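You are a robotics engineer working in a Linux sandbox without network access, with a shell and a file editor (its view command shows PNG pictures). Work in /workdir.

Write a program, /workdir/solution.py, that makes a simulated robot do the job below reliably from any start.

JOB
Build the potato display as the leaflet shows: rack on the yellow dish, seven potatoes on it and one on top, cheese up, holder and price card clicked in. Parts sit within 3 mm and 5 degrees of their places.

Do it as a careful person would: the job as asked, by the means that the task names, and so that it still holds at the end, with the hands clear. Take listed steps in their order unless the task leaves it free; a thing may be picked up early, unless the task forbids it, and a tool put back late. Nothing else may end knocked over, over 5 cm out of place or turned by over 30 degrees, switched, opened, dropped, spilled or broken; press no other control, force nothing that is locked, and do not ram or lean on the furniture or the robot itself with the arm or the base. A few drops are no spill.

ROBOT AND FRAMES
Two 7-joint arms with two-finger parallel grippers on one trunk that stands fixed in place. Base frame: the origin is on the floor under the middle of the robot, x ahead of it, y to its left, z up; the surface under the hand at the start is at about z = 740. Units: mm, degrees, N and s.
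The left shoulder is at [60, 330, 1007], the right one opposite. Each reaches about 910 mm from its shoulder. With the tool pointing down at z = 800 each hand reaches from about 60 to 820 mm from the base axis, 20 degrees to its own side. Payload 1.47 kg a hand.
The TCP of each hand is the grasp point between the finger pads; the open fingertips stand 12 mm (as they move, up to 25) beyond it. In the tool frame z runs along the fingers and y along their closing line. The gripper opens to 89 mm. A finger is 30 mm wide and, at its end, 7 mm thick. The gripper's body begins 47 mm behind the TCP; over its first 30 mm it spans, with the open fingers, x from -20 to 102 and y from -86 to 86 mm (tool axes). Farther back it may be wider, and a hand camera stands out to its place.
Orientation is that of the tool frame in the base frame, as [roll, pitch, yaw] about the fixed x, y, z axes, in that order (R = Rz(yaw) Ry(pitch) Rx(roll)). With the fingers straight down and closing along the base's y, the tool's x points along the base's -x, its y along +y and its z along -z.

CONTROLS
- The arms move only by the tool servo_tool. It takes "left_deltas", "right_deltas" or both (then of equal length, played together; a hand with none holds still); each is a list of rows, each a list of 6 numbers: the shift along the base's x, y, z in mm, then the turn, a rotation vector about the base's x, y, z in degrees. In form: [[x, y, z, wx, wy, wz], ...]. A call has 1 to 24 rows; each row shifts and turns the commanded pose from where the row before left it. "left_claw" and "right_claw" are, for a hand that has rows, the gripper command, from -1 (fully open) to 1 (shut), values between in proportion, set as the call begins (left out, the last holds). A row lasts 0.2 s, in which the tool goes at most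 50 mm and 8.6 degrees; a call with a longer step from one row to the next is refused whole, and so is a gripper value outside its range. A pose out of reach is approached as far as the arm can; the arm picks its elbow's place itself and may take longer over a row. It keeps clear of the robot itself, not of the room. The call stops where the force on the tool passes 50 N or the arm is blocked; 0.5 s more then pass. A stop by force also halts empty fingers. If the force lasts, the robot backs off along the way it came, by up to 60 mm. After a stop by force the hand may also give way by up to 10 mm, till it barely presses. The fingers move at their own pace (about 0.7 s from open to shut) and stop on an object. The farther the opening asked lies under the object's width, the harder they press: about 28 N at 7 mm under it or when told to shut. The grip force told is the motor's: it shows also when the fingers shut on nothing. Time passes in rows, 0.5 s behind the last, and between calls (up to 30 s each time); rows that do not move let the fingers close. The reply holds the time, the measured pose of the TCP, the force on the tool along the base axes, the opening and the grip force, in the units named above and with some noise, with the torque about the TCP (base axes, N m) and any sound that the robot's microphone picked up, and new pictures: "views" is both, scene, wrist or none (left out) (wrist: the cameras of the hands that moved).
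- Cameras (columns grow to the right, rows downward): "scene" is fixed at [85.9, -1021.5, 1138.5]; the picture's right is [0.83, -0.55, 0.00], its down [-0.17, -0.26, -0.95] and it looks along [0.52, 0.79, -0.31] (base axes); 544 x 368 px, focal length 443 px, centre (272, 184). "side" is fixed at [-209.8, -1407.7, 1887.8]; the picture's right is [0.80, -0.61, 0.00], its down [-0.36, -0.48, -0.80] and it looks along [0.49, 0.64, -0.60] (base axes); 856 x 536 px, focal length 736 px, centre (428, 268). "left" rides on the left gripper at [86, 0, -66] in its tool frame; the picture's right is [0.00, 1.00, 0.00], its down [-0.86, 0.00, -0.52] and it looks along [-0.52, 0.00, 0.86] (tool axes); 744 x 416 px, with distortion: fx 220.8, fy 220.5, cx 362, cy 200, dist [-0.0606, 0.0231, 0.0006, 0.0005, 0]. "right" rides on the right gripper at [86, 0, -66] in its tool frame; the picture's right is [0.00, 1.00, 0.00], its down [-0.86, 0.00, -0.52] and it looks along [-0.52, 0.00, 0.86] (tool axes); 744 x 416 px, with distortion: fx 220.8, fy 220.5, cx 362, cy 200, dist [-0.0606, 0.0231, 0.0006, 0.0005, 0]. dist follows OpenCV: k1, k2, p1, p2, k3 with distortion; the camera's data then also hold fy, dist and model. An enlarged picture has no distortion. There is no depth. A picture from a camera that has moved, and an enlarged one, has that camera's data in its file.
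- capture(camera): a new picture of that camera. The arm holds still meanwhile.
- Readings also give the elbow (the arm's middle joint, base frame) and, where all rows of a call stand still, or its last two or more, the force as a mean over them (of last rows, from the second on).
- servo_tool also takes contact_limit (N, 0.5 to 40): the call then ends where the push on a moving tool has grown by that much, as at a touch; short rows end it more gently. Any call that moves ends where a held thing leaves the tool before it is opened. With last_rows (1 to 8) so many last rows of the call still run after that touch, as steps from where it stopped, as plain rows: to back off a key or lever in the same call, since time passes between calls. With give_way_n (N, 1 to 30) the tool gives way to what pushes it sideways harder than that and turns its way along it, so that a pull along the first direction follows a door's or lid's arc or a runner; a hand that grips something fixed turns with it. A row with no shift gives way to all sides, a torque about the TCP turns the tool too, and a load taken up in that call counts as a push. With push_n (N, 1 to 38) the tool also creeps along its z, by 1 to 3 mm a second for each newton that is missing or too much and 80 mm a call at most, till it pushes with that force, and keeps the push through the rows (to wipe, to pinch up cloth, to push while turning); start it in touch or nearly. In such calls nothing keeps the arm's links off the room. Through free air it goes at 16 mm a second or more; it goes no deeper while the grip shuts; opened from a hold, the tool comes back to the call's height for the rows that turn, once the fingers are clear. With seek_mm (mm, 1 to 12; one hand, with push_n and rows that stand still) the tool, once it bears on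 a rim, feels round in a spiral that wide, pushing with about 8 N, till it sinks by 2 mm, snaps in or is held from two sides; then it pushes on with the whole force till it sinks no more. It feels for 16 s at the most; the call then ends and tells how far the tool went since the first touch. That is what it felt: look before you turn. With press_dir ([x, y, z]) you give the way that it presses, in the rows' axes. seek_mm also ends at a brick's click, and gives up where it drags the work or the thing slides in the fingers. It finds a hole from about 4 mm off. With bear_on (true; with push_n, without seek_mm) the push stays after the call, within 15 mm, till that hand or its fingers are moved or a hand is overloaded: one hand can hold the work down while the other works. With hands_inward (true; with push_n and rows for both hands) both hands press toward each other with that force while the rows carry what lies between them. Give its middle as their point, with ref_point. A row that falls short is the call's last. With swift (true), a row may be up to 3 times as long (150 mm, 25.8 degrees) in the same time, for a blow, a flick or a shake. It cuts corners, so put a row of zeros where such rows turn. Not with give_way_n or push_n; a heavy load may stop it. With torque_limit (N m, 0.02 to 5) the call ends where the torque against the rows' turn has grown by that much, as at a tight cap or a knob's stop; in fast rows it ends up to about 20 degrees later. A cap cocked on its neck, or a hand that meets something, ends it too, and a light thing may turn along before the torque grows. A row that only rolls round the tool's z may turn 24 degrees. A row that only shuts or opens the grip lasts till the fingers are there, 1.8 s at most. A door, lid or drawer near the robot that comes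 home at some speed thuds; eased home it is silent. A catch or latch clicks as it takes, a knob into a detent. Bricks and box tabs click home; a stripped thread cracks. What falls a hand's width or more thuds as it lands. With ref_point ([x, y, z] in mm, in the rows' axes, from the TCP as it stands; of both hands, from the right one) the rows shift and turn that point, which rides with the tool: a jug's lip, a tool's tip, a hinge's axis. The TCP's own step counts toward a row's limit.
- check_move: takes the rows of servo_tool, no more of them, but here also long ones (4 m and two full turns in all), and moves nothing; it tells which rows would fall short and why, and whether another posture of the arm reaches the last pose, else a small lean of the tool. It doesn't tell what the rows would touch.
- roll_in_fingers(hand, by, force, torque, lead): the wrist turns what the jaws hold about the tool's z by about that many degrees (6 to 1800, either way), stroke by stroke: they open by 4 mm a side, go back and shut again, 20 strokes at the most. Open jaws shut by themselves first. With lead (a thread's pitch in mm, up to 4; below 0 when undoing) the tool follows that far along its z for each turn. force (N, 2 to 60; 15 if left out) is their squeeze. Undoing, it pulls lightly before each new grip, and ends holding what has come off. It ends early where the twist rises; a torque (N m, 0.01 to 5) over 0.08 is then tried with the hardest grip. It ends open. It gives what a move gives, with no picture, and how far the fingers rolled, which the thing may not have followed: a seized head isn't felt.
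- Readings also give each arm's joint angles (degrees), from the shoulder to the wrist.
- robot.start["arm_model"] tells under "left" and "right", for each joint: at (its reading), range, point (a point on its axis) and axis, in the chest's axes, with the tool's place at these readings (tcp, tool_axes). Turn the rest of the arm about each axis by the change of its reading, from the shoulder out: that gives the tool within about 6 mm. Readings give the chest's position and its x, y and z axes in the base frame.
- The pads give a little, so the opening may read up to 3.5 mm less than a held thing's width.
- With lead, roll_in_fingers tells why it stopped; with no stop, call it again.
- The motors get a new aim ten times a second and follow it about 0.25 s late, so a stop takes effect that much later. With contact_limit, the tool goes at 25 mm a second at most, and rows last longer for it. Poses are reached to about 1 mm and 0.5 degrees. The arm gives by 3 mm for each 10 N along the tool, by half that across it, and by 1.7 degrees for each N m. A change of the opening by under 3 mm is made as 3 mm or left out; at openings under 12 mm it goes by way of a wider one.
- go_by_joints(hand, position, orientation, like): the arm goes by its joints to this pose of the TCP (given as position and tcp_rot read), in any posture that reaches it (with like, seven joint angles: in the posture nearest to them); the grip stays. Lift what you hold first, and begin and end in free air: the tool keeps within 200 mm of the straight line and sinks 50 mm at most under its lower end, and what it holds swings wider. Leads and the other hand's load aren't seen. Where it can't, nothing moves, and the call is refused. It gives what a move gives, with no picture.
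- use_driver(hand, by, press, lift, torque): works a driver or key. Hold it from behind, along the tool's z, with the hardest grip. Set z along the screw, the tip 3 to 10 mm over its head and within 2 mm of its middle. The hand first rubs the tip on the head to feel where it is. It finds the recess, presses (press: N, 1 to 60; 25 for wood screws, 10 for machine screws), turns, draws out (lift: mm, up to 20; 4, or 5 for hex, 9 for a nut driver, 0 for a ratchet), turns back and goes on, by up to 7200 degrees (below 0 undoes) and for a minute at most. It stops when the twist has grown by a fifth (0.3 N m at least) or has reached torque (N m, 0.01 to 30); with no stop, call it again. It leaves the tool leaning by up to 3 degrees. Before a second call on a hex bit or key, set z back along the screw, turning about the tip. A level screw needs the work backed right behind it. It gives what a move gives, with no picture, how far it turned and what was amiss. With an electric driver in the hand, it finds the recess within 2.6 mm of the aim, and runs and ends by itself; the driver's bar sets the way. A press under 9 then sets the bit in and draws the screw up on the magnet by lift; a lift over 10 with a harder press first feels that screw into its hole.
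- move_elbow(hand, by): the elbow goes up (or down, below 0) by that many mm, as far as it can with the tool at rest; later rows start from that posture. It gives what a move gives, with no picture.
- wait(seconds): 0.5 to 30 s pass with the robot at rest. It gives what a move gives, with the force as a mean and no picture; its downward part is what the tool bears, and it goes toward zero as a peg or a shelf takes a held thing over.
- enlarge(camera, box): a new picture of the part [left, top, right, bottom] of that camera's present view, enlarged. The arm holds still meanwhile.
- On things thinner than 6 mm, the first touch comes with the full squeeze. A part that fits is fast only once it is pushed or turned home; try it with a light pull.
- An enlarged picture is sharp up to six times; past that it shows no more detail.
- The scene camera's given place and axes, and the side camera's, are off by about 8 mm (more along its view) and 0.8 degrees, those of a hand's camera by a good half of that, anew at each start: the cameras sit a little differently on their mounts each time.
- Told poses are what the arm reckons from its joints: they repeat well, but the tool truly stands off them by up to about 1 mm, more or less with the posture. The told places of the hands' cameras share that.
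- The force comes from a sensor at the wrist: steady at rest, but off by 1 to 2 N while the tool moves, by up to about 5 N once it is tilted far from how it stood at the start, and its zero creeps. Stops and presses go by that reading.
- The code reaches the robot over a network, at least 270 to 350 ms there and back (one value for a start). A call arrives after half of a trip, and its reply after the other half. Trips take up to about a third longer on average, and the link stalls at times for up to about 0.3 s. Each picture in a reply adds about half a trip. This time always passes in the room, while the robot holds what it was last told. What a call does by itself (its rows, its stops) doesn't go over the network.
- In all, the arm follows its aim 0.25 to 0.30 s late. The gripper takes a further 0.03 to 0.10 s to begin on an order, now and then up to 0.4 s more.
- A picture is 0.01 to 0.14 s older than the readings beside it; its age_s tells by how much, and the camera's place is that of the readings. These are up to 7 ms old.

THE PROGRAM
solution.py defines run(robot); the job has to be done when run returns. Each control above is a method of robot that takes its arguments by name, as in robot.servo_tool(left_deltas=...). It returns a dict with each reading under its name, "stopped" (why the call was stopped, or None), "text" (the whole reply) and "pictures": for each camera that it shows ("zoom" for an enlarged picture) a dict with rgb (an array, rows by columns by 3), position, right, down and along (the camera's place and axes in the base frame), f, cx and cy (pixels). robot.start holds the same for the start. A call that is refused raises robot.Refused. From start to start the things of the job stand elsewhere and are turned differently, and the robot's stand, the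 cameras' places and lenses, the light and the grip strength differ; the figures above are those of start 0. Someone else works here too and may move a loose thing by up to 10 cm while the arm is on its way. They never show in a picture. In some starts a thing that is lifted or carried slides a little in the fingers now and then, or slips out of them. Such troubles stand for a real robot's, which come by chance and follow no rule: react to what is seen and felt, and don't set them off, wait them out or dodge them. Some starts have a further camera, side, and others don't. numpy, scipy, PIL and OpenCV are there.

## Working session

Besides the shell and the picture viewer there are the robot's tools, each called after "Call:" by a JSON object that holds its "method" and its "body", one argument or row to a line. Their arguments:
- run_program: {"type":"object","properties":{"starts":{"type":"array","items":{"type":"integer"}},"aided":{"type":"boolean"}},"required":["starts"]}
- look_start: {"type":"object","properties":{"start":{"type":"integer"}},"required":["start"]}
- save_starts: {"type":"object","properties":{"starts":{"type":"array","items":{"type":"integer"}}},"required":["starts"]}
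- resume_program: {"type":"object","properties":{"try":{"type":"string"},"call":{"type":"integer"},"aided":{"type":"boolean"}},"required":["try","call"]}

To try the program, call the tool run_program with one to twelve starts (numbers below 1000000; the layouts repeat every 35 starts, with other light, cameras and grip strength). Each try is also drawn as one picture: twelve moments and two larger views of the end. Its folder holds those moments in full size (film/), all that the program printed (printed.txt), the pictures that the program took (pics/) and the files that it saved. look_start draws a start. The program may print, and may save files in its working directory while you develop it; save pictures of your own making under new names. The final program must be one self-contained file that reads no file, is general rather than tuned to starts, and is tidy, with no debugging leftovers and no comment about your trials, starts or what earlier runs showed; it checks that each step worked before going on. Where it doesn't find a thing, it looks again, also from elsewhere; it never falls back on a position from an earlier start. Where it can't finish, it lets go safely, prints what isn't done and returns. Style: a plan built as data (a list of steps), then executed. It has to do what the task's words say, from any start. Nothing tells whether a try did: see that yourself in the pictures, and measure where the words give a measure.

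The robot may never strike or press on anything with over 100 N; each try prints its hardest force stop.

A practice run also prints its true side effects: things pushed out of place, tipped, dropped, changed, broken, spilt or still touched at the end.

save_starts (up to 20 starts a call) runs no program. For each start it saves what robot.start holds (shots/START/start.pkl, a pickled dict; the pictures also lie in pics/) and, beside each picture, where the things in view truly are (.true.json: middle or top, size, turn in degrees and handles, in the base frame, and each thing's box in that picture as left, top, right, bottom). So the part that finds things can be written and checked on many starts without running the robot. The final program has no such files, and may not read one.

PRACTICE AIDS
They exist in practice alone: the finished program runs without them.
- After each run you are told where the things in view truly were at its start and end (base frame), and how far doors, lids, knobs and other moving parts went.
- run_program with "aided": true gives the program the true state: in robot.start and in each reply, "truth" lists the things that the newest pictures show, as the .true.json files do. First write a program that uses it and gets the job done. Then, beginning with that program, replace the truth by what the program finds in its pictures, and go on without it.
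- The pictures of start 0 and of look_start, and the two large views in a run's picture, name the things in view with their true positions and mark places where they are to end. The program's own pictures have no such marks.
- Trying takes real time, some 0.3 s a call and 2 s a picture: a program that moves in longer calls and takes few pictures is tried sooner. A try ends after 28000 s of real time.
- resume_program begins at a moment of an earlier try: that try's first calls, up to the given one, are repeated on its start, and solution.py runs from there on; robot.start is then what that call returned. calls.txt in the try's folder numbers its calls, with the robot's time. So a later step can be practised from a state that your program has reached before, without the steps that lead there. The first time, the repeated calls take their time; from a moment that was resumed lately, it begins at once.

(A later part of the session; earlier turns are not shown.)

```bash
cd /workdir/dev; head -c 29000 p6_job.py
```

```text
# ---------------------------------------------------------------- the job

class Job:
    """What is known of the table, and for each step of the plan a way to do it and a way to check it."""

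    def __init__(self, robot):
        self.left, self.right = Hand(robot, 'left'), Hand(robot, 'right')
        self.height = 935
        self.dish = self.rack = self.rack_in_dish = self.block = self.holder = self.found = None
        self.dish_home = self.block_home = self.block_goal = self.table_edge = None
        self.tray, self.rack_trim = None, np.zeros(2)
        self.calibrated, self.begun, self.filled = set(), set(), set()
        self.clutter, self.missed, self.fallen = [], [], {}
        self.attempt = 0

    def close_enough(self, pose, place, shift, angle):
        """Whether a part sits on its place; the bounds widen a little with each attempt."""
        slack = 1 + 0.2 * min(self.attempt, 4)
        return pose is not None and apart(pose, place) < shift * slack and angle_between(pose, place) < angle * slack

    def park(self, hand):
        if apart(hand.aim, PARKING[hand.name]) > 5:
            hand.travel(PARKING[hand.name], self.height, width=None if hand.holds else OPEN)
        if hand.twist > 35 and not hand.holds:
            with contextlib.suppress(hand.robot.Refused):
                hand.swing(hand.pose)

    def make_ready(self, hand):
        """Gets the other hand out of the way, and this arm out of a twisted posture."""
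        self.park(self.left if hand is self.right else self.right)
        if hand.twist > 70 and not hand.holds:
            self.park(hand)

    # ---- looking for things

    def candidates(self, known, spot, farthest):
        """Where a thing was last seen, and then where wide pictures from several viewpoints suggest that it is."""
        if known is not None:
            yield known
        for eye, tilt in VIEWPOINTS:
            self.make_ready(self.right)
            self.right.travel(self.right.eye_at(eye, 0, tilt), self.height)
            poses = [pose for pose in spot(self.right.picture()) if 330 < pose[0, 3] < farthest]
            yield from [pose for k, pose in enumerate(poses) if all(apart(pose, other) > 30 for other in poses[:k])][:2]

    def overhead(self, pose, height, half):
        self.make_ready(self.right)
        self.right.travel(self.right.eye_over(pose[:3, 3], height), self.height)
        return self.right.close_up(pose[:3, 3], half)

    def find_dish(self):
        """Measures the dish from above and returns the picture."""
        for guess in self.candidates(self.dish, spot_dish, 820):
            for _ in range(3):
                view = self.overhead(guess, 310, 165)
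                dish = see_dish(view, guess)
                if dish is None:
                    break
                if apart(dish, guess) < 12:
                    self.dish = dish
                    return view
                guess = dish
        raise Trouble('the dish is not to be seen')

    def find_rack_on_dish(self):
        view, rack = self.find_dish(), None
        if self.rack_in_dish is not None:
            rack = see_rack(view, nearby(self.dish @ self.rack_in_dish, x=(4, 2), y=(4, 2)), count_cells=False)
        if rack is None:
            rack = see_rack(view, nearby(self.dish @ RACK_SEAT, x=(12, 2), y=(12, 2), yaw=(6, 1.5)))
        if rack is None or rack[2, 3] < RIM_Z - 15:
            return None
        self.rack, self.rack_in_dish = rack, inv(self.dish) @ rack
        return rack

    def confirm_rack(self, view, free=AXES, model=RACK):
        rack = see_rack(view, nearby(self.rack, x=(4, 2), y=(4, 2)), free, False, model)
        need(rack is not None and apart(rack, self.rack) < 3 and angle_between(rack, self.rack) < 2.5, 'the rack is not where it was')
        self.rack = rack

    def find_loose_rack(self):
        """The rack on the table or, if it has been taken up before, askew on the dish."""
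        for height in (RACK_Z, RIM_Z + 4) if 'rack' in self.begun else (RACK_Z,):
            for guess in self.candidates(None, lambda view: spot_rack(view, height), 820):
                rack = see_lying_rack(self.overhead(guess, 330, 185), guess)
                if rack is not None:
                    self.table_edge = self.table_edge or rack[1, 3] - 140
                    return rack
        raise Trouble('the rack is not to be seen')

    def find_block(self):
        """Measures the block from above and returns the picture."""
        for guess in self.candidates(self.block, spot_block, 990):
            self.make_ready(self.right)
            self.right.travel(self.right.eye_at(apply(guess, (0, -120, 360)), 0, 30), self.height)
            view = self.right.close_up(shifted(guess, z=35)[:3, 3], 135)
            block = see_block(view, guess)
            if block is not None:
                self.block = block
                return view
        raise Trouble('the block is not to be seen')

    def potato_near(self, hand, guess, radius=30):
        return see_potato(hand.close_up(guess[:3, 3], radius + 20), any_way_up(guess), radius)[0]

    def near_leaflet(self, points):
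        """Whether any of the points comes near the leaflet that leans behind the tray."""
        return (points[:, 0] - self.tray[0, 3] - 0.35 * (points[:, 2] - 827)).max() > 180

    def fallen_potato(self, hand, blob):
        """The ways that a yellow thing may lie: on its side if its cheese shows from any side, else face down."""
        for facing in hand.bearing(blob) + np.array([150, 90, 30, -30, -90, -150]):
            poses = [hand.eye_on(blob[:3, 3], 270, facing, tilt) for tilt in (-8, 0, 10, 20)]
            poses = [pose for pose in poses if hand.stretch(pose) < REACH and not self.near_leaflet(apply(pose, CAMERA_CORNERS))]
            if poses:
                hand.travel(poses[0], poses[0][2, 3])
                guesses = (tipped(blob, tilt, facing + np.arange(-45, 46, 15)) for tilt in (74, 90, 50))
                potato = see_potato(hand.close_up(blob[:3, 3] - (0, 0, 15), 50), guesses, 25)[0]
                if potato is not None:
                    return [potato]
        hand.travel(hand.eye_over(blob[:3, 3], 230), self.height)
        return see_face_down(hand.close_up(blob[:3, 3] - (0, 0, 28), 60), blob)

    def misses(self, pose):
        """How often the fingers have failed to take a potato there."""
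        return sum(apart(pose, other) < 25 for other in self.missed)

    def neighbours(self, hand, blob, blobs):
        """What lies round a yellow thing; those close by are measured, or else taken to fill a circle."""
        others = []
        for other in (other for other in blobs if other is not blob):
            seen = self.potato_near(hand, other) if apart(other, blob) < 80 else other
            others += [seen] if seen is not None and tilt_of(seen) < 15 else [other, other @ level(0, 0, 0, 90)]
        return others

    def spare_among(self, hand, blobs):
        """The potatoes among yellow things, the easy ones first, each with what lies round it."""
        def bother(blob):
            return self.misses(blob), sum(apart(other, blob) < 80 for other in blobs), norm(blob[:3, 3] - self.right.shoulder)

        doubtful = []
        for blob in sorted(blobs, key=bother):
            potato = self.potato_near(hand, blob)
            if potato is None or not stands(potato):
                doubtful.append(blob)
            elif potato[2, 3] < blob[2, 3] + 45:
                yield potato, self.neighbours(hand, blob, blobs)
        for blob in doubtful:
            hand = min(self.left, self.right, key=lambda hand: hand.stretch(blob @ tool((0, 0, 0), 0)))
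            self.make_ready(hand)
            ways = self.fallen_potato(hand, blob)
            others = self.neighbours(hand, blob, blobs) if ways else []
            yield from ((potato, others) for potato in ways)

    def yellow_things(self, hand, eye, tilt):
        """What may be potatoes beside the dish, as seen from one viewpoint."""
        self.make_ready(hand)
        hand.travel(hand.eye_at(eye, 0, tilt), self.height, width=OPEN)
        return [blob for blob in spot_potatoes(hand.picture(), POTATO_Z)
                if norm(blob[:2, 3] - eye[:2]) < 380 and not self.behind_dish(blob, eye)
                and (self.block is None or apart(blob, self.block) > 135)]

    def behind_dish(self, blob, eye):
        """Whether the line of sight to a yellow thing meets the dish or what lies on it."""
        if self.dish is None:
            return False
        part = (RIM_Z + 45 - blob[2, 3]) / (eye[2] - blob[2, 3])
        return beyond_rim(self.dish, line(blob[:3, 3], blob[:3, 3] + part * (eye - blob[:3, 3]), 4)).min() < 5

    def tray_known(self):
        return self.tray is not None

    def look_for_tray(self):
        blobs = self.yellow_things(self.left, LOOKOUTS[self.attempt % len(LOOKOUTS)], 31)
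        self.tray = need(find_tray([blob for blob in blobs if 300 < blob[0, 3] < 790]), 'the potatoes are not to be seen')

    def loose_potatoes(self):
        """Potatoes beside the dish, from one viewpoint after another."""
        def in_bounds(blob):
            x, y = blob[:2, 3] - self.tray[:2, 3]
            return -345 < x < 170 and -560 < y < 220

        views = [(self.left, apply(self.tray, eye), 18) for eye in TRAY_VIEWS] + [(self.right, *view) for view in VIEWPOINTS]
        for count, (hand, eye, tilt) in enumerate(views):
            blobs = list(filter(in_bounds, self.yellow_things(hand, eye, tilt)))
            self.clutter = blobs + (self.clutter if count else [])
            yield from self.spare_among(hand, blobs)

    def stray_potatoes(self, name):
        """Potatoes on the rack that fill no place, beginning with one that has just missed its own."""
        seated = [self.place(other) for other in self.filled]
        if self.found is not None:
            yield self.found, seated
        blobs = [blob for blob in spot_potatoes(self.find_dish(), self.place('middle')[2, 3])
                 if beyond_rim(self.dish, blob[:3, 3]) < 0 and all(apart(blob, place) > 30 for place in seated)]
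        for potato, others in self.spare_among(self.right, blobs):
            yield potato, others + seated

    # ---- the cameras

    def camera_known(self, name):
        return name in self.calibrated

    def calibrate(self, name):
        """Finds how a hand's camera sits on its mount by looking at one potato from five sides."""
        potato = need(next((potato for potato, _ in self.loose_potatoes() if tilt_of(potato) < 10), None), 'no potato is to be seen')
        hand = self.left if name == 'left' else self.right
        self.make_ready(hand)
        potato, sightings = upright(potato, POTATO_Z), []
        for facing, tilt, distance, side in CALIBRATION_VIEWS:
            pose = hand.eye_on(potato[:3, 3], distance, hand.bearing(potato) / 2 + facing, tilt) @ level(0, side, 0)
            if hand.stretch(pose) < REACH:
                hand.travel(pose, 900 if sightings else self.height)
                view = hand.close_up(potato[:3, 3], 55)
                seen, points, pixels = see_potato(view, [any_way_round(potato)], 35)
                if seen is not None:
                    potato = upright(seen, POTATO_Z)
                    sightings.append((view, points, pixels))
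        need(len(sightings) >= 4, 'the potato was not seen from enough sides')
        mount, _, misfit = solve_mount(sightings, potato)
        need(misfit < 0.3, 'the pictures of the potato disagree')
        hand.mount = mount
        self.calibrated.add(name)

    # ---- the dish and the rack

    def card_tilts(self, rack):
        """The tilts of the hand with which it can bring the card to the holder of a rack."""
        seat = shifted(card_seat(rack), z=22)
        return [tilt for tilt in (25, 35, 45, 55) if self.right.stretch(card_grip(seat, tilt)) <= REACH + 3]

    def within_reach(self, dish):
        rack = dish @ RACK_SEAT
        hovers = [rack @ tool((x, y, z + 40), 0) for x, y, z in PLACES.values()]
        return bool(self.card_tilts(rack)) and all(self.right.stretch(hover) <= REACH + 8 for hover in hovers)

    def dish_in_reach(self):
        self.find_dish()
        return self.within_reach(self.dish)

    def draw_dish(self):
        """Hooks two fingertips into the dish and draws it toward the robot."""
        hand, dish = self.right, self.dish
        self.dish_home = dish if self.dish_home is None else self.dish_home
        way = next((way for way in range(0, 200, 2) if self.within_reach(dish @ level(0, 3 - way, 0))), None)
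        hook = dish @ tool((0, -90, -14), 90)
        hand.travel(shifted(hook, z=45), self.height, width=50)
        need(hand.push(hook, 5, 8), 'the fingers met the dish on their way in')
        need(hand.push(dish @ tool((0, -HOOK_REACH - need(way, 'the dish is too far off'), -14), 90), 5, 25), 'the dish sticks')
        self.dish = dish @ level(0, -way, 0)
        hand.go(self.dish @ tool((0, -90, -14), 90), step=10)
        hand.rise(self.height, width=OPEN)

    def rack_sits(self):
        self.found = self.find_rack_on_dish() if 'rack' in self.begun else None
        return self.close_enough(self.found, self.dish @ RACK_SEAT, 1.0, 1.0) and self.found[2, 3] < self.dish[2, 3] + 6.5

    def choose_tab(self, rack, seat):
        """The tab and the side to hold the rack by, so that the arm is at ease at both ends of the way."""
        def strain(choice):
            grips = [shifted(tab_grip(pose, *choice), z=40) for pose in (rack, seat)]
            return sum(max(0, self.right.stretch(grip) - 600) * 3 + 0.05 * self.right.stretch(grip)
                       + max(0, self.right.wrist_turn(grip) - 130) for grip in grips)

        return sorted(itertools.product((1, -1), (1, -1)), key=strain)[self.attempt // 3 % 2]

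    def set_rack(self):
        """Sets the rack on the dish; after a near miss the aim is trimmed by most of that miss."""
        hand, seat, self.rack_in_dish = self.right, self.dish @ RACK_SEAT, None
        if self.found is not None and apart(self.found, seat) < 3:
            self.rack_trim += 0.8 * (seat - self.found)[:2, 3]
        seat = shifted(seat, *self.rack_trim)
        if not hand.holds:
            rack = self.find_loose_rack() if self.found is None else self.found
            grip = tab_grip(rack, *self.choose_tab(rack, seat))
            hand.travel(shifted(grip, z=40), self.height, width=30)
            again = see_rack(hand.picture(), nearby(rack, x=(4, 2), y=(4, 2)), FLAT, count_cells=False)
            need(again is not None and apart(again, rack) < 3, 'the rack is not where it was')
            need(hand.push(grip, 5, 8), 'the fingers met the rack on their way down')
            hand.take(rack, 0.8, 3.5, 'rack')
            self.begun.add('rack')
        centre = hand.load[:3, 3]
        near = apart(hand.source, seat) < 30 and angle_between(hand.source, seat) < 10
        height = hand.carrying_to(seat)[2, 3] + 32 if near else self.height
        hand.rise(height, step=20)
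        hand.go(hand.under(hand.carrying_to(seat), height), step=30, spin=7, pivot=centre)
        hand.go(shifted(hand.carrying_to(seat), z=32), step=15, pivot=centre)
        for rise in (12, 3):
            view = hand.picture()
            need(dish_still_at(view, self.dish) or self.attempt > 2, 'the dish is not where it was')
            hand.seen_holding(see_rack(view, hand.slid((6, 1.5), (10, 1.25)), count_cells=False), 'rack')
            hand.settle(shifted(hand.carrying_to(seat), z=rise))
        hand.push(shifted(hand.carrying_to(seat), z=-1.5), 1, 6)
        hand.let_go(14)
        hand.rise(self.height, step=20)
        hand.let_go(OPEN)

    # ---- the potatoes

    def place(self, name):
        return upright(self.rack) @ level(*PLACES[name])

    def potato_sits(self, name):
        self.found = None
        self.filled.discard(name)
        if name in self.begun and not self.right.holds:
            need(self.find_rack_on_dish(), 'the rack is not seen on the dish')
            potato = self.potato_near(self.right, self.place(name))
            if potato is not None and (name != 'top' or potato[2, 3] > self.place(name)[2, 3] - 15):
                self.found = potato
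        if self.close_enough(self.found, self.place(name), 1.5, 2.5):
            self.filled.add(name)
        return name in self.filled

    def room_for(self, hand, pose, width, others):
        """Whether a hand reaches a pose from above and keeps clear of potatoes, dish, leaflet and pouches there."""
        plumb, half, beside_dish = tool(pose[:3, 3], facing_of(pose)), width / 2, pose[2, 3] < RIM_Z
        fingers = apply(plumb, [(x, side * (half + out), 0) for x in (-15, 0, 15) for side in (-1, 1) for out in (0, 9)])
        knuckles = apply(plumb, [(x, side * (half + 25), 0) for x in (-15, 15) for side in (-1, 1)])
        camera = apply(pose, CAMERA_CORNERS)
        balls = ([(*apply(other, (0, 0, -20)), 32) for other in others + list(map(self.place, self.filled))]
                 + [(*point, 0) for point in apply(self.dish, DISH[::4, :3])])
        hemmed_in = beside_dish and (beyond_rim(self.dish, np.r_[knuckles, camera]).min() < 2 or self.near_leaflet(camera)
                                     or camera[:, 1].max() > self.tray[1, 3] + 215)
        return (hand.stretch(shifted(pose, z=45)) < REACH + (-15 if beside_dish else 10) and hand.wrist_turn(pose) < 160
                and clear_of(others, fingers) and hand.clearance(pose, np.array(balls)) > -12 and not hemmed_in)

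    def take_potato(self, potato, grip):
        hand, hold = grip.hand, tool((0, 0, 0), grip.spin, grip.tilt)
        self.make_ready(hand)
        hand.travel(shifted(stance(potato) @ hold, z=55), self.height, width=grip.width)
        if stands(potato) or (grip.spin == 0 and tilt_of(potato) < 120):
            seen = see_potato(hand.close_up(potato[:3, 3], 42), [leaning(potato)], 22)[0]
            need(seen is not None and apart(seen, potato) < 10, 'the potato is not where it was')
            potato = seen
        hand.settle(shifted(stance(potato) @ hold, z=25 if stands(potato) else 45))
        need(hand.push(stance(potato) @ hold, 5, 6), 'the fingers met something on their way down')
        hand.take(potato, 47, grip.width - 7, 'potato')

    def free_spot(self, hand, potato, held_at, others):
        """A tool pose that sets a potato down, as upright as may be, where there is room and the right hand reaches."""
        def release(spot, facing):
            poses = (tool(spot, facing, tilt) for tilt in range(-10, 46 if tilt_of(potato) < 120 else 61, 5))
            return min(poses, key=lambda pose: tilt_of(pose @ load))

        load, facings = inv(held_at) @ potato, [0, 30, -30, 60, -60, 90, -90]
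        if stands(potato):
            facings = facing_of(held_at) - wrap(yaw_of(potato), 180) + np.array([0, 180, 90, -90])
        others = others + [blob for blob in self.clutter if apart(blob, potato) > 30]
        spots = [spot for spot in apply(self.tray, [(x, y, POTATO_GRIP[2]) for x, y in FREE_SPOTS])
                 if all(norm(spot[:2] - other[:2, 3]) > 82 for other in others) and beyond_rim(self.dish, spot) > 75
                 and self.right.stretch(tool(spot + (0, 0, 45), 0)) < REACH - 20]
        poses = (release(spot, facing) for spot in spots for facing in facings)
        return next((pose for pose in poses if self.room_for(hand, pose, 80, others)), None)

    def move_aside(self, hand, others):
        pose = need(self.free_spot(hand, hand.source, hand.pose, others), 'there is no free spot')
        short = hand.source[2, 3] < RIM_Z and apart(pose, hand.aim) < 260 and stands(hand.source)
        hand.travel(shifted(pose, z=55), 860 if short else self.height - 20, step=30)
        hand.push(shifted(pose, z=-16), 5, 3)
        need(hand.holds, 'the potato has left the fingers')
        if hand.pose[2, 3] > pose[2, 3] + 10:
            return self.move_aside(hand, others + [level(*pose[:3, 3])])
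        hand.let_go(hand.load_width + 12)
        hand.go(shifted(hand.aim, z=45), step=15)

    def goes_straight_on(self, potato, grip):
        """Whether a grip holds a potato so that it can be set on the rack."""
        return grip.hand is self.right and grip.spin % 180 == 0 and grip.tilt == 0 and tilt_of(potato) < 15

    def grips_for(self, potato, others):
        """The grips that there is room for and that lead on, less those that have failed twice."""
        def serves(grip):
            pose = stance(potato) @ tool((0, 0, 0), grip.spin, grip.tilt)
            return self.room_for(grip.hand, pose, grip.width, others) and (
                self.goes_straight_on(potato, grip) or self.free_spot(grip.hand, potato, pose, others) is not None)

        return itertools.islice(filter(serves, potato_grips(potato, self.left, self.right)), self.misses(potato) // 2, None)

    def fetch_potato(self, name):
        """Takes a potato across its width in the right hand; one that cannot be taken so is first moved aside."""
        for _ in range(10):
            strays = self.stray_potatoes(name) if name in self.begun else []
            choices = ((potato, others, grip) for potato, others in itertools.chain(strays, self.loose_potatoes())
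                       for grip in self.grips_for(potato, others))
            potato, others, grip = need(next(choices, None), 'no potato is to be had')
            self.found = None
            self.missed.append(potato)
            self.take_potato(potato, grip)
            self.missed.pop()
            if self.goes_straight_on(potato, grip):
                return
            self.move_aside(grip.hand, others)
        raise Trouble('no potato comes to lie where the right hand can take it')

    def set_potato(self, name):
        hand = self.right
        if not hand.holds:
            self.fetch_potato(name)
        self.begun.add(name)
        hand.travel(shifted(hand.carrying_to(self.place(name)), z=45), self.height - 20, step=30)
        need(hand.holds, 'the potato has left the fingers')
        self.confirm_rack(hand.picture())
        expected = hand.pose @ hand.load
        hand.seen_holding(see_potato(hand.close_up(expected[:3, 3], 38), [leaning(expected)], 14)[0], 'potato')
        need(hand.push(shifted(hand.carrying_to(self.place(name)), z=10), 5, 4), 'something lies in the potato\'s way')
        hand.settle(shifted(hand.carrying_to(self.place(name)), z=4))
        hand.push(shifted(hand.carrying_to(self.place(name)), z=-1.5), 1.5, 3)
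        hand.let_go(62)
        hand.go(shifted(hand.aim, z=45), step=15)

    # ---- the block

    def card_tilt(self, card):
        """The tilt that serves best for taking a card and for setting it in, and how far it stretches the arm to take it."""
        return min((self.right.stretch(shifted(card_grip(card, tilt), z=50)), tilt) for tilt in self.card_tilts(self.rack) or [55])[::-1]

    def handy(self, block, margin=0):
        holder = shifted(stem_grip(block @ HOLDER_STAND, 30), z=50)
        return max(self.card_tilt(block @ CARD_STAND)[1], self.right.stretch(holder)) <= REACH - margin

    def block_in_reach(self):
        self.found = self.find_block()
        return self.handy(self.block, 0 if self.block_home is None else -4)

    def take_holder(self, holder, tilt):
        hand = self.right
        grip = stem_grip(holder, tilt)
        hand.travel(holder @ level(0, -32, 12) @ inv(holder) @ grip, self.height, width=44)
        guesses = nearby(holder, x=(9, 1.5), y=(9, 1.5))
        view = hand.picture()
        seen = see_outline([(view, holder_model(view, holder, 26), lightness)], guesses, FLAT, least=0.4)
        need(seen is not None and apart(seen, holder) < 6, 'the holder is not where it was')
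        need(hand.push(grip, 5, 8), 'the fingers met something on their way to the holder')
        hand.take(holder, 9, 14, 'holder')

    def leave_holder(self):
        hand = self.right
        away = upright(hand.aim @ hand.load)[:3, :3] @ (0, -28, 14)
        hand.let_go(36)
        hand.go(shifted(hand.aim, *away), step=10)
        hand.rise(self.height, step=25)
        hand.let_go(OPEN)

    def display(self):
        """Balls that cover what stands up from the rack."""
        potatoes = [(x, y, z - 18, 32) for x, y, z in map(PLACES.get, self.filled)]
        balls = np.array(RACK_BALLS + potatoes + (SIGN_BALLS if 'holder' in self.begun else []))
        return np.c_[apply(self.rack, balls[:, :3]), balls[:, 3]]

    def right_bound(self):
        """How far to the right the table is known to go, by where the rack and the block have lain."""
        return min(self.table_edge, apply(self.block, BLOCK_ENDS)[:, 1].min())

    def draw_block(self):
        """Draws the block nearer by the holder's stem, in two pulls where the first needs a flat hand."""
        hand, block, display, edge = self.right, self.block, self.display(), self.right_bound()
        grip = inv(block) @ hand.easiest([stem_grip(block @ HOLDER_STAND, tilt) for tilt in (30, 45, 60)], REACH - 10)

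        def room_at(pose):
            return min(beyond_rim(self.dish, apply(pose, BLOCK_AND_HAND[:, :3])).min(),
                       apply(pose, BLOCK_ENDS)[:, 1].min() - edge + 40,
                       hand.clearance(pose @ level(0, -28, 0) @ grip, display) + 15)

        goals = (plan_draw(block, lambda pose: self.handy(pose, margin), room_at) for margin in (24, 10))
        way = arc(block, need(next((goal for goal in goals if goal is not None), None), 'there is no room to draw the block'), 8)
        if tilt_of(grip) < 145:
            near = [hand.stretch(stem_grip(pose @ HOLDER_STAND, 30)) < 590 for pose in way] + [True]
            way = way[:near.index(True) + 1]
        self.take_holder(need(see_standing_holder(self.found, block), 'the holder is not seen in the block'), 180 - tilt_of(grip))
        self.block_home = block if self.block_home is None else self.block_home
        grip = inv(block) @ hand.aim
        moved = hand.follow([pose @ grip for pose in way], contact_limit=15)
        self.block = upright(hand.aim @ inv(grip), BLOCK_Z)
        self.leave_holder()
        need(moved, 'the block sticks')

    def shove(self, way, width):
        """Pushes a thing with two fingertips that bear on its near side."""
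        hand = self.right
        hand.travel(shifted(way[0], z=45), self.height, width=width)
        need(hand.push(way[0], 5, 6), 'the fingers met something on their way down')
        hand.follow(way[1:], contact_limit=30)
        hand.go(shifted(hand.aim, *turn('z', facing_of(hand.aim)) @ (-15, 0, 10)), step=10)
        hand.rise(self.height, width=OPEN)

    def block_back(self):
        if self.block_home is None:
            return True
        self.find_block()
        return apart(self.block, self.block_home) < 35 + 2 * self.attempt and angle_between(self.block, self.block_home) < 20

    def return_block(self):
        """Shoves the block as near to its home as lets the hand stay well clear of the display."""
        def way_to(home):
            return plan_shove(self.right, self.block, home, (0, -40, -6), (10, 20, 30, 40, 50))

        def cost(home):
            room = min(self.right.clearance(pose, self.display()) for pose in way_to(home))
            return apart(home, self.block_home) + angle_between(home, self.block_home) + 4 * max(0, 45 - room)

        home = min(nearby(self.block_home, x=(18, 18), y=(18, 18), yaw=(12, 6)), key=cost)
        aside, ahead, _ = apply(inv(self.block), home[:3, 3])
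        if ahead > abs(aside) / 2:
            self.shove(way_to(home), OPEN)
        else:
            self.drag([self.block[:3, 3]], (home - self.block)[:3, 3], wrap(yaw_of(home) - yaw_of(self.block)))
        self.block = home

    def dish_back(self):
        return self.dish_home is None or (self.find_dish() and apart(self.dish, self.dish_home) < 35)

    def return_dish(self):
        self.shove(plan_shove(self.right, self.dish, self.dish_home, (0, -DISH_HALF - 16, -6), (30,)), 60)
        self.dish = self.dish_home

    # ---- the holder and the card

    def click_in(self, line_up, depth, force, name):
        """Lines what is held up over its mouth by the cameras, and pushes it home."""
        hand = self.right
        for attempt in range(4):
            goal = hand.carrying_to(line_up(depth))
            hand.push(shifted(goal, z=-5), 1.5, force)
            if attempt > 0 and hand.pose[2, 3] > goal[2, 3] + 4 and hand.holds:
                hand.send([[0] * 6] * 2, push_n=force, seek_mm=4, press_dir=[0, 0, -1])
                hand.aim = hand.pose
            if 'snap' in hand.reply['text']:
                self.begun.add(name)
                return
            need(hand.holds, f'the {name} has left the fingers')
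            hand.go(shifted(hand.aim, z=goal[2, 3] + depth + 9 - hand.aim[2, 3]), step=5)
        raise Trouble(f'the {name} does not click in')

    def holder_seat(self):
    
```

```bash
cd /workdir/dev; tail -c +28980 p6_job.py; cat p7_plan.py
```

```text
lder_seat(self):
        return upright(self.rack) @ HOLDER_SEAT

    def holder_sits(self):
        if 'holder' not in self.begun or self.right.holds:
            return False
        need(self.find_rack_on_dish(), 'the rack is not seen on the dish')
        seat = self.holder_seat()
        for height in (170, 240):
            self.holder = see_set_holder(self.overhead(seat @ level(0, 0, 125), height, 60), seat)
            if self.holder is not None:
                break
        return self.close_enough(self.holder, seat, 4, 4) and self.holder[2, 3] < seat[2, 3] + 3

    def line_up_holder(self, depth):
        """Measures the holder in the fingers where its grey tip shows against a potato, and brings it over the socket."""
        hand = self.right
        for _ in range(3):
            hand.go(hand.carrying_to(self.place('back right') @ level(0, 6, 18)), step=15)
            expected = hand.pose @ hand.load
            wide, close = hand.picture(), hand.close_up(expected[:3, 3], 30)
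            looks = [(wide, bar_model(wide, expected), blackness), (close, tip_model(close, expected), greyness)]
            hand.seen_holding(see_outline(looks, hand.slid((6, 1.5), (10, 1)), AXES, least=0.4), 'holder')
            hand.go(shifted(hand.carrying_to(self.holder_seat()), z=58), step=15)
            hand.settle(shifted(hand.carrying_to(self.holder_seat()), z=depth + 6))
            wide, expected = hand.picture(), hand.pose @ hand.load
            self.confirm_rack(wide, FLAT, RACK_REAR)
            again = see_outline([(wide, bar_model(wide, expected), blackness)], hand.slid((6, 1.5), (0, 1)), ('y', 'z'), least=0.4)
            if again is not None and norm(again[:3, 3] - expected[:3, 3]) < 1.3:
                break
            hand.go(shifted(hand.aim, z=28), step=15)
        return self.holder_seat()

    def set_holder(self):
        hand = self.right
        if not hand.holds:
            need(self.find_rack_on_dish(), 'the rack is not seen on the dish')
            standing = see_standing_holder(self.find_block(), self.block)
            if standing is None:
                self.pick_up_holder()
            else:
                self.take_holder(standing, 30)
            hand.go(shifted(hand.aim, z=35), step=8)
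        over = hand.carrying_to(self.place('back right'))
        hand.travel(shifted(over, z=25), over[2, 3] + 44, step=30)
        self.click_in(self.line_up_holder, SOCKET[2], 16, 'holder')
        self.height = 990
        self.leave_holder()

    def watch_sign(self):
        """A picture of the holder's bar and the card from the left hand."""
        bar = apply(self.holder, (0, 0, 150))
        toward = self.left.bearing(self.holder) + 12
        eyes = [self.left.eye_at(bar - turn('z', toward) @ (back, 0, -130), toward + 188, -15) for back in range(280, 540, 20)]
        pose = self.left.easiest(eyes, REACH - 30)
        if apart(self.left.aim, pose) > 10:
            self.left.travel(pose, self.height)
        return self.left.close_up(bar, 75)

    def bar_in(self, view, box):
        look = view, holder_model(view, self.holder, 95, box), lightness
        return need(see_outline([look], nearby(self.holder, x=(6, 1.5), z=(6, 1.5)), UPRIGHT, least=0.4),
                    'the holder is not where it was')

    def line_up_card(self, depth):
        """Measures the card against the bar in one picture, so that what the left arm is off drops out."""
        hand, seat = self.right, self.holder @ CARD_SEAT
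        for _ in range(4):
            hand.pause()
            view, expected = self.watch_sign(), hand.pose @ hand.load
            bar = self.bar_in(view, BAR)
            edges = card_model(view, expected, 0)
            card = see_outline([(view, edges[edges[:, 2] < 55], lightness)], hand.slid((8, 2), (12, 1.5)), UPRIGHT)
            hand.seen_holding(None if card is None else self.holder @ inv(bar) @ card, 'card')
            hover = shifted(hand.carrying_to(seat), z=depth + 15)
            lined_up = apart(hand.pose @ hand.load, seat) < 0.6 and angle_between(hand.pose, hover) < 0.8
            hand.settle(hover)
            if lined_up:
                break
        return seat

    def card_sits(self):
        if 'card' not in self.begun or self.right.holds:
            return False
        view = self.watch_sign()
        seat = self.bar_in(view, BAR_FRONT) @ CARD_SEAT
        card = see_outline([(view, card_model(view, seat, 14), lightness)], nearby(seat, x=(4, 2), z=(12, 2)), UPRIGHT)
        return self.close_enough(card, seat, 2.5, 3) and card[2, 3] < seat[2, 3] + 2

    def take_card(self, card):
        hand = self.right
        grip = card_grip(card, self.card_tilt(card)[0])
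        hand.travel(shifted(grip, z=35), self.height, width=24)
        view = hand.picture()
        edges = block_model(view, self.block)
        block = see_outline([(view, edges[edges[:, 0] < 0], woodiness)], nearby(self.block, x=(9, 3), y=(9, 3)), FLAT, 3, 0.3)
        need(block is not None and apart(block, self.block) < 8, 'the block is not where it was')
        hand.settle(shifted(grip, z=25))
        need(hand.push(grip, 5, 4), 'the fingers met the card on their way down')
        hand.take(card, 0.8, 3.5, 'card')
        hand.go(shifted(hand.aim, z=45), step=8)

    def set_card(self):
        hand = self.right
        if not hand.holds:
            standing = see_standing_card(self.find_block(), self.block)
            if (standing is None or tilt_of(standing) > 1) and self.find_fallen('card'):
                self.pick_up_card()
            else:
                self.take_card(need(standing, 'the card is not to be seen'))
        above = shifted(self.holder @ CARD_SEAT, z=30)
        if apart(hand.aim @ hand.load, above) > 60:
            beside = hand.easiest([hand.carrying_to(above @ level(130, -back, 0)) for back in range(0, 121, 30)], REACH - 10)
            hand.rise(beside[2, 3], step=25)
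            hand.go(beside, step=30)
        hand.go(hand.carrying_to(above), step=20)
        self.click_in(self.line_up_card, BAR[1][2] - CARD_SEAT[2, 3], 10, 'card')
        self.height = 1045
        hand.let_go(30)
        hand.go(shifted(hand.aim, *self.holder[:3, :3] @ (50, -5, 40)), step=15)
        hand.let_go(OPEN)

    # ---- a holder or card that has fallen

    def find_fallen(self, name):
        """Whether the holder or the card is found lying on the table; the search begins where it was last left."""
        def spot(view):
            poses = spot_holder(view) if name == 'holder' else spot_cards(view, self.block)
            return [pose for pose in poses if beyond_rim(self.dish, pose[:3, 3]) > 0 and pose[1, 3] > self.right_bound() - 160
                    and norm(pose[:2, 3] - self.right.shoulder[:2]) < 920]

        see = see_lying_holder if name == 'holder' else see_lying_card
        for guess in self.candidates(self.fallen.get(name), spot, 1000):
            self.fallen[name] = see(self.overhead(guess, 330, 110), guess, self.block)
            if self.fallen[name] is not None:
                self.block_home = self.block if self.block_home is None else self.block_home
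                return True
        return False

    def room_on_table(self, pose):
        """How much room the right hand has with its fingertips down on the table; below zero where it cannot go."""
        hand, fingers = self.right, apply(pose, list(itertools.product((-15, 15), (-24, 0, 24), (25, 10))))
        block = np.c_[apply(self.block, np.array(BLOCK_BALLS)[:, :3]), np.array(BLOCK_BALLS)[:, 3]]
        return min(beyond_block(self.block, fingers).min(), hand.clearance(pose, np.r_[self.display(), block]),
                   REACH + 8 - hand.stretch(shifted(pose, z=20)), 160 - hand.wrist_turn(pose))

    def take_lying_holder(self, grip):
        """Lowers the open fingers astride the holder till they touch, and shuts them just above that."""
        hand = self.right
        hand.travel(hand.under(grip, grip[2, 3] + 40), self.height, width=32)
        hand.settle(hand.aim)
        need(not hand.push(shifted(grip, z=-6), 3, 3), 'the fingers do not find the table')
        hand.settle(shifted(hand.pose, z=0.8))
        lying = upright(self.fallen['holder'], TABLE_Z + 4 + hand.pose[2, 3] - grip[2, 3])
        hand.take(lying @ HOLDER_LYING, 8, 19, 'holder')

    def pick_up_holder(self):
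        """Takes a fallen holder by its neck; one that cannot be taken so is first laid where it can."""
        def room_at(lying):
            parts = apply(lying, [(-49, 0, 0), (49, 0, 0), (0, -123, 0)])
            grips = neck_grip(lying), hand.carrying_to(lying @ HOLDER_LYING)
            room = min(beyond_block(self.block, parts).min() - 10, beyond_rim(self.dish, parts).min() - 10,
                       parts[:, 1].min() - self.right_bound() + 40, *map(self.room_on_table, grips))
            return min(room, 20) - sum(0.05 * hand.wrist_turn(grip) + 0.1 * max(0, 380 - hand.stretch(grip)) for grip in grips)

        hand = self.right
        for _ in range(4):
            need(self.find_fallen('holder'), 'the holder is not to be seen')
            lying = self.fallen['holder']
            if tilt_of(lying) < 5 and lying[2, 3] < TABLE_Z + 12 and self.room_on_table(neck_grip(lying)) > 5:
                self.take_lying_holder(neck_grip(lying))
                hand.source = self.block @ HOLDER_STAND
                return
            grips = [grip for grip in lying_grips(lying) if self.room_on_table(grip) > -10]
            need(len(grips) > 0, 'the holder has fallen out of reach')
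            self.take_lying_holder(sorted(grips, key=lambda grip: -min(self.room_on_table(grip), 8))[self.attempt % len(grips)])
            goal = max((level(x, y, TABLE_Z + 5, yaw) for x, y in OPEN_GROUND for yaw in range(-240, 1, 20)), key=room_at)
            hand.travel(shifted(hand.carrying_to(goal @ HOLDER_LYING), z=30), 900, step=25)
            hand.push(shifted(hand.aim, z=-35), 3, 3)
            self.fallen['holder'] = goal
            hand.let_go(32)
            hand.withdraw(self.height)
        raise Trouble('the holder does not come to lie where it can be taken')

    def drag(self, spots, way, spin=0):
        """Presses two fingertips on the first spot within reach and drags what lies there, turning it where the arm allows."""
        def feasible(stroke):
            return all(hand.stretch(pose) < REACH + 8 and hand.clearance(pose, self.display()) > 0 for pose in stroke)

        hand = self.right
        facing = hand.bearing(level(*spots[0]))
        strokes = ((fingertips_on(spot, facing + aside - twirl / 2, tilt), fingertips_on(spot + way, facing + aside + twirl / 2, tilt))
                   for spot in spots for tilt, twirl in ((0, spin), (0, 0), (20, 0), (35, 0), (50, 0)) for aside in (0, -30, 30, -60))
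        start, end = need(next(filter(feasible, strokes), None), 'what is to be dragged lies out of reach')
        hand.travel(hand.under(start, start[2, 3] + 25), self.height, width=20)
        need(not hand.push(shifted(start, z=-10), 3, 3), 'the fingers find nothing to drag')
        end[2, 3] = hand.aim[2, 3]
        hand.follow(hand.path(end, 5, 4, (0, 0, 0)), push_n=8, press_dir=[0, 0, -1], contact_limit=20)
        hand.aim = hand.pose
        hand.withdraw(self.height)

    def drag_card(self, card, stop, spin):
        """Drags the card toward a stop; it follows most of the way and part of the turn."""
        way = (stop - card[:3, 3]) * (1, 1, 0)
        way *= min(1.1, 110 / norm(way))
        spots = [spot for radius in (16, 28) for spot in sorted(
            apply(card, ring((0, 0, 1), radius)), key=lambda spot: 0.002 * spot @ way - min(beyond_block(self.block, spot), 50))]
        self.drag(spots, way, np.clip(spin / 0.6, -90, 90))
        self.fallen['card'] = shifted(card, *0.8 * way)

    def free_card(self, card):
        """Drags the block from under a card that leans on it."""
        along, uphill = apply(inv(self.block), card[:3, 3])[0], -card[:3, 2] * (1, 1, 0) / norm(card[:2, 2])
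        self.drag(apply(self.block, [(x, 0, 0) for x in sorted(range(-100, 101, 10), key=abs) if abs(x - along) > 80]), 28 * uphill)
        self.block = shifted(self.block, *25 * uphill)
        self.find_block()

    def pinch_card(self, card, tilt, edge):
        """Takes a card that juts over the table's front edge by its faces, with a level hand."""
        hand, card = self.right, upright(card, TABLE_Z + 2) @ CARD_LYING
        grip = card_grip(card, tilt)
        foremost = apply(inv(edge) @ grip, [(15, 0, 25), (-15, 0, 25)])[:, 0].max()
        grip = shifted(grip, *edge[:3, 0] * min(0, -3 - foremost))
        upper, lower = edge @ tool((100, 0, 260), -90), grip @ level(0, 0, -30)
        hand.travel(upper, self.height, width=24)
        posture = list(hand.read('joint angles'))
        try:
            hand.swing(shifted(lower, z=200), LEVEL_POSTURE)
            hand.go(lower, step=15)
            hand.settle(lower)
            need(hand.push(grip, 4, 4), 'the fingers met something on their way to the card')
            hand.take(card, 0.8, 3.5, 'card')
            hand.source = self.block @ CARD_STAND
        finally:
            hand.withdraw(TABLE_Z + 200)
            hand.swing(upper, posture)

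    def pick_up_card(self):
        """Drags a fallen card to the table's front edge, turning it on the way, and takes it there."""
        def room_at(points):
            return np.min([beyond_block(self.block, points) - 62, beyond_rim(self.dish, points) - 100,
                           points[:, 1] - rightmost, 865 - norm(points[:, :2] - hand.shoulder[:2], axis=1)], 0)

        hand, tilt = self.right, min(self.card_tilts(self.rack), default=55)
        hand.travel(hand.eye_at(EDGE_VIEW, 0, 0), self.height, width=OPEN)
        edge = need(see_table_edge(hand.picture()), 'the table\'s edge is not to be seen')
        rightmost = min(edge[1, 3], self.right_bound()) - 20
        for _ in range(25):
            card = self.fallen['card']
            x, y, _ = apply(inv(edge), card[:3, 3])
            spin = wrap(yaw_of(edge) + 120 - tilt - yaw_of(card))
            if tilt_of(card) > 10 and beyond_block(self.block, card[:3, 3]) < 55:
                self.free_card(card)
            elif x > 160 or abs(y) > 20 or abs(spin) > (15 if x < 60 else 8):
                lane, corners = apply(edge, (210 if x < 140 else 100, 0, 0)), apply(self.block, ROUND_BLOCK)
                self.drag_card(card, plan_route(upright(card, TABLE_Z)[:3, 3], lane, corners, room_at), spin)
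            elif x > 14:
                self.drag_card(card, apply(edge, (max(10, x / 4), 0, 0)), spin)
            else:
                return self.pinch_card(card, tilt, edge)
            need(self.find_fallen('card'), 'the card is not to be seen')
        raise Trouble('the card does not come to the table\'s edge')

    # ---- ending a step

    def hands_clear(self):
        return all(not hand.holds and apart(hand.aim, PARKING[hand.name]) < 5 for hand in (self.left, self.right))

    def clear_hands(self):
        self.recover()
        self.park(self.left)
        self.park(self.right)

    def recover(self, for_good=False):
        """Puts what is held back where it was taken, and raises both hands."""
        for hand in (self.left, self.right):
            hand.pause()
            hand.aim = hand.pose
            if hand.holds:
                source = hand.carrying_to(hand.source)
                hand.travel(shifted(source, z=40), self.height)
                hand.push(shifted(source, z=-1), 3, 5)
                if for_good or hand.pose[2, 3] < source[2, 3] + 5:
                    hand.let_go(hand.load_width + 14)
            elif hand.load is not None or hand.read('width') < 10:
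                hand.let_go(hand.read('width') + 20)
            hand.withdraw(self.height)
            if not hand.holds:
                hand.let_go(OPEN)


# ---------------------------------------------------------------- the plan

Step = collections.namedtuple('Step', 'name check action details tidying', defaults=((), False))

LOWER_PLACES = [name for name in PLACES if name != 'top']
PLAN = [
    Step('potatoes found', Job.tray_known, Job.look_for_tray),
    *(Step(f'{name} camera calibrated', Job.camera_known, Job.calibrate, (name,)) for name in ('left', 'right')),
    Step('dish within reach', Job.dish_in_reach, Job.draw_dish),
    Step('rack on the dish', Job.rack_sits, Job.set_rack),
    Step('block within reach', Job.block_in_reach, Job.draw_block),
    *(Step(f'{name} potato on the rack', Job.potato_sits, Job.set_potato, (name,)) for name in LOWER_PLACES),
    *(Step(f'{name} potato still in place', Job.potato_sits, Job.set_potato, (name,)) for name in LOWER_PLACES[:-1]),
    Step('potato on top', Job.potato_sits, Job.set_potato, ('top',)),
    Step('block still within reach', Job.block_in_reach, Job.draw_block),
    Step('holder clicked in', Job.holder_sits, Job.set_holder),
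    Step('price card clicked in', Job.card_sits, Job.set_card),
    Step('block back in its place', Job.block_back, Job.return_block, tidying=True),
    Step('dish back in its place', Job.dish_back, Job.return_dish, tidying=True),
    Step('hands clear', Job.hands_clear, Job.clear_hands, tidying=True),
]


def carry_out(job, step, troubles):
    """Acts and checks until a step has worked or its attempts are spent."""
    for attempt in range(ATTEMPTS + 1):
        job.attempt = max(0, attempt - 1)
        try:
            if step.check(job, *step.details):
                return True
            if attempt < ATTEMPTS:
                step.action(job, *step.details)
        except troubles as trouble:
            print(f'{step.name}: {trouble}')
            with contextlib.suppress(*troubles):
                job.recover()
    with contextlib.suppress(*troubles):
        job.recover(for_good=True)
    return False


def run(robot):
    job, troubles, undone = Job(robot), (Trouble, robot.Refused), []
    for step in PLAN:
        if (undone and not step.tidying) or not carry_out(job, step, troubles):
            undone.append(step.name)
    print('Not done: ' + '; '.join(undone) if undone else 'The potato display is built.')
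```

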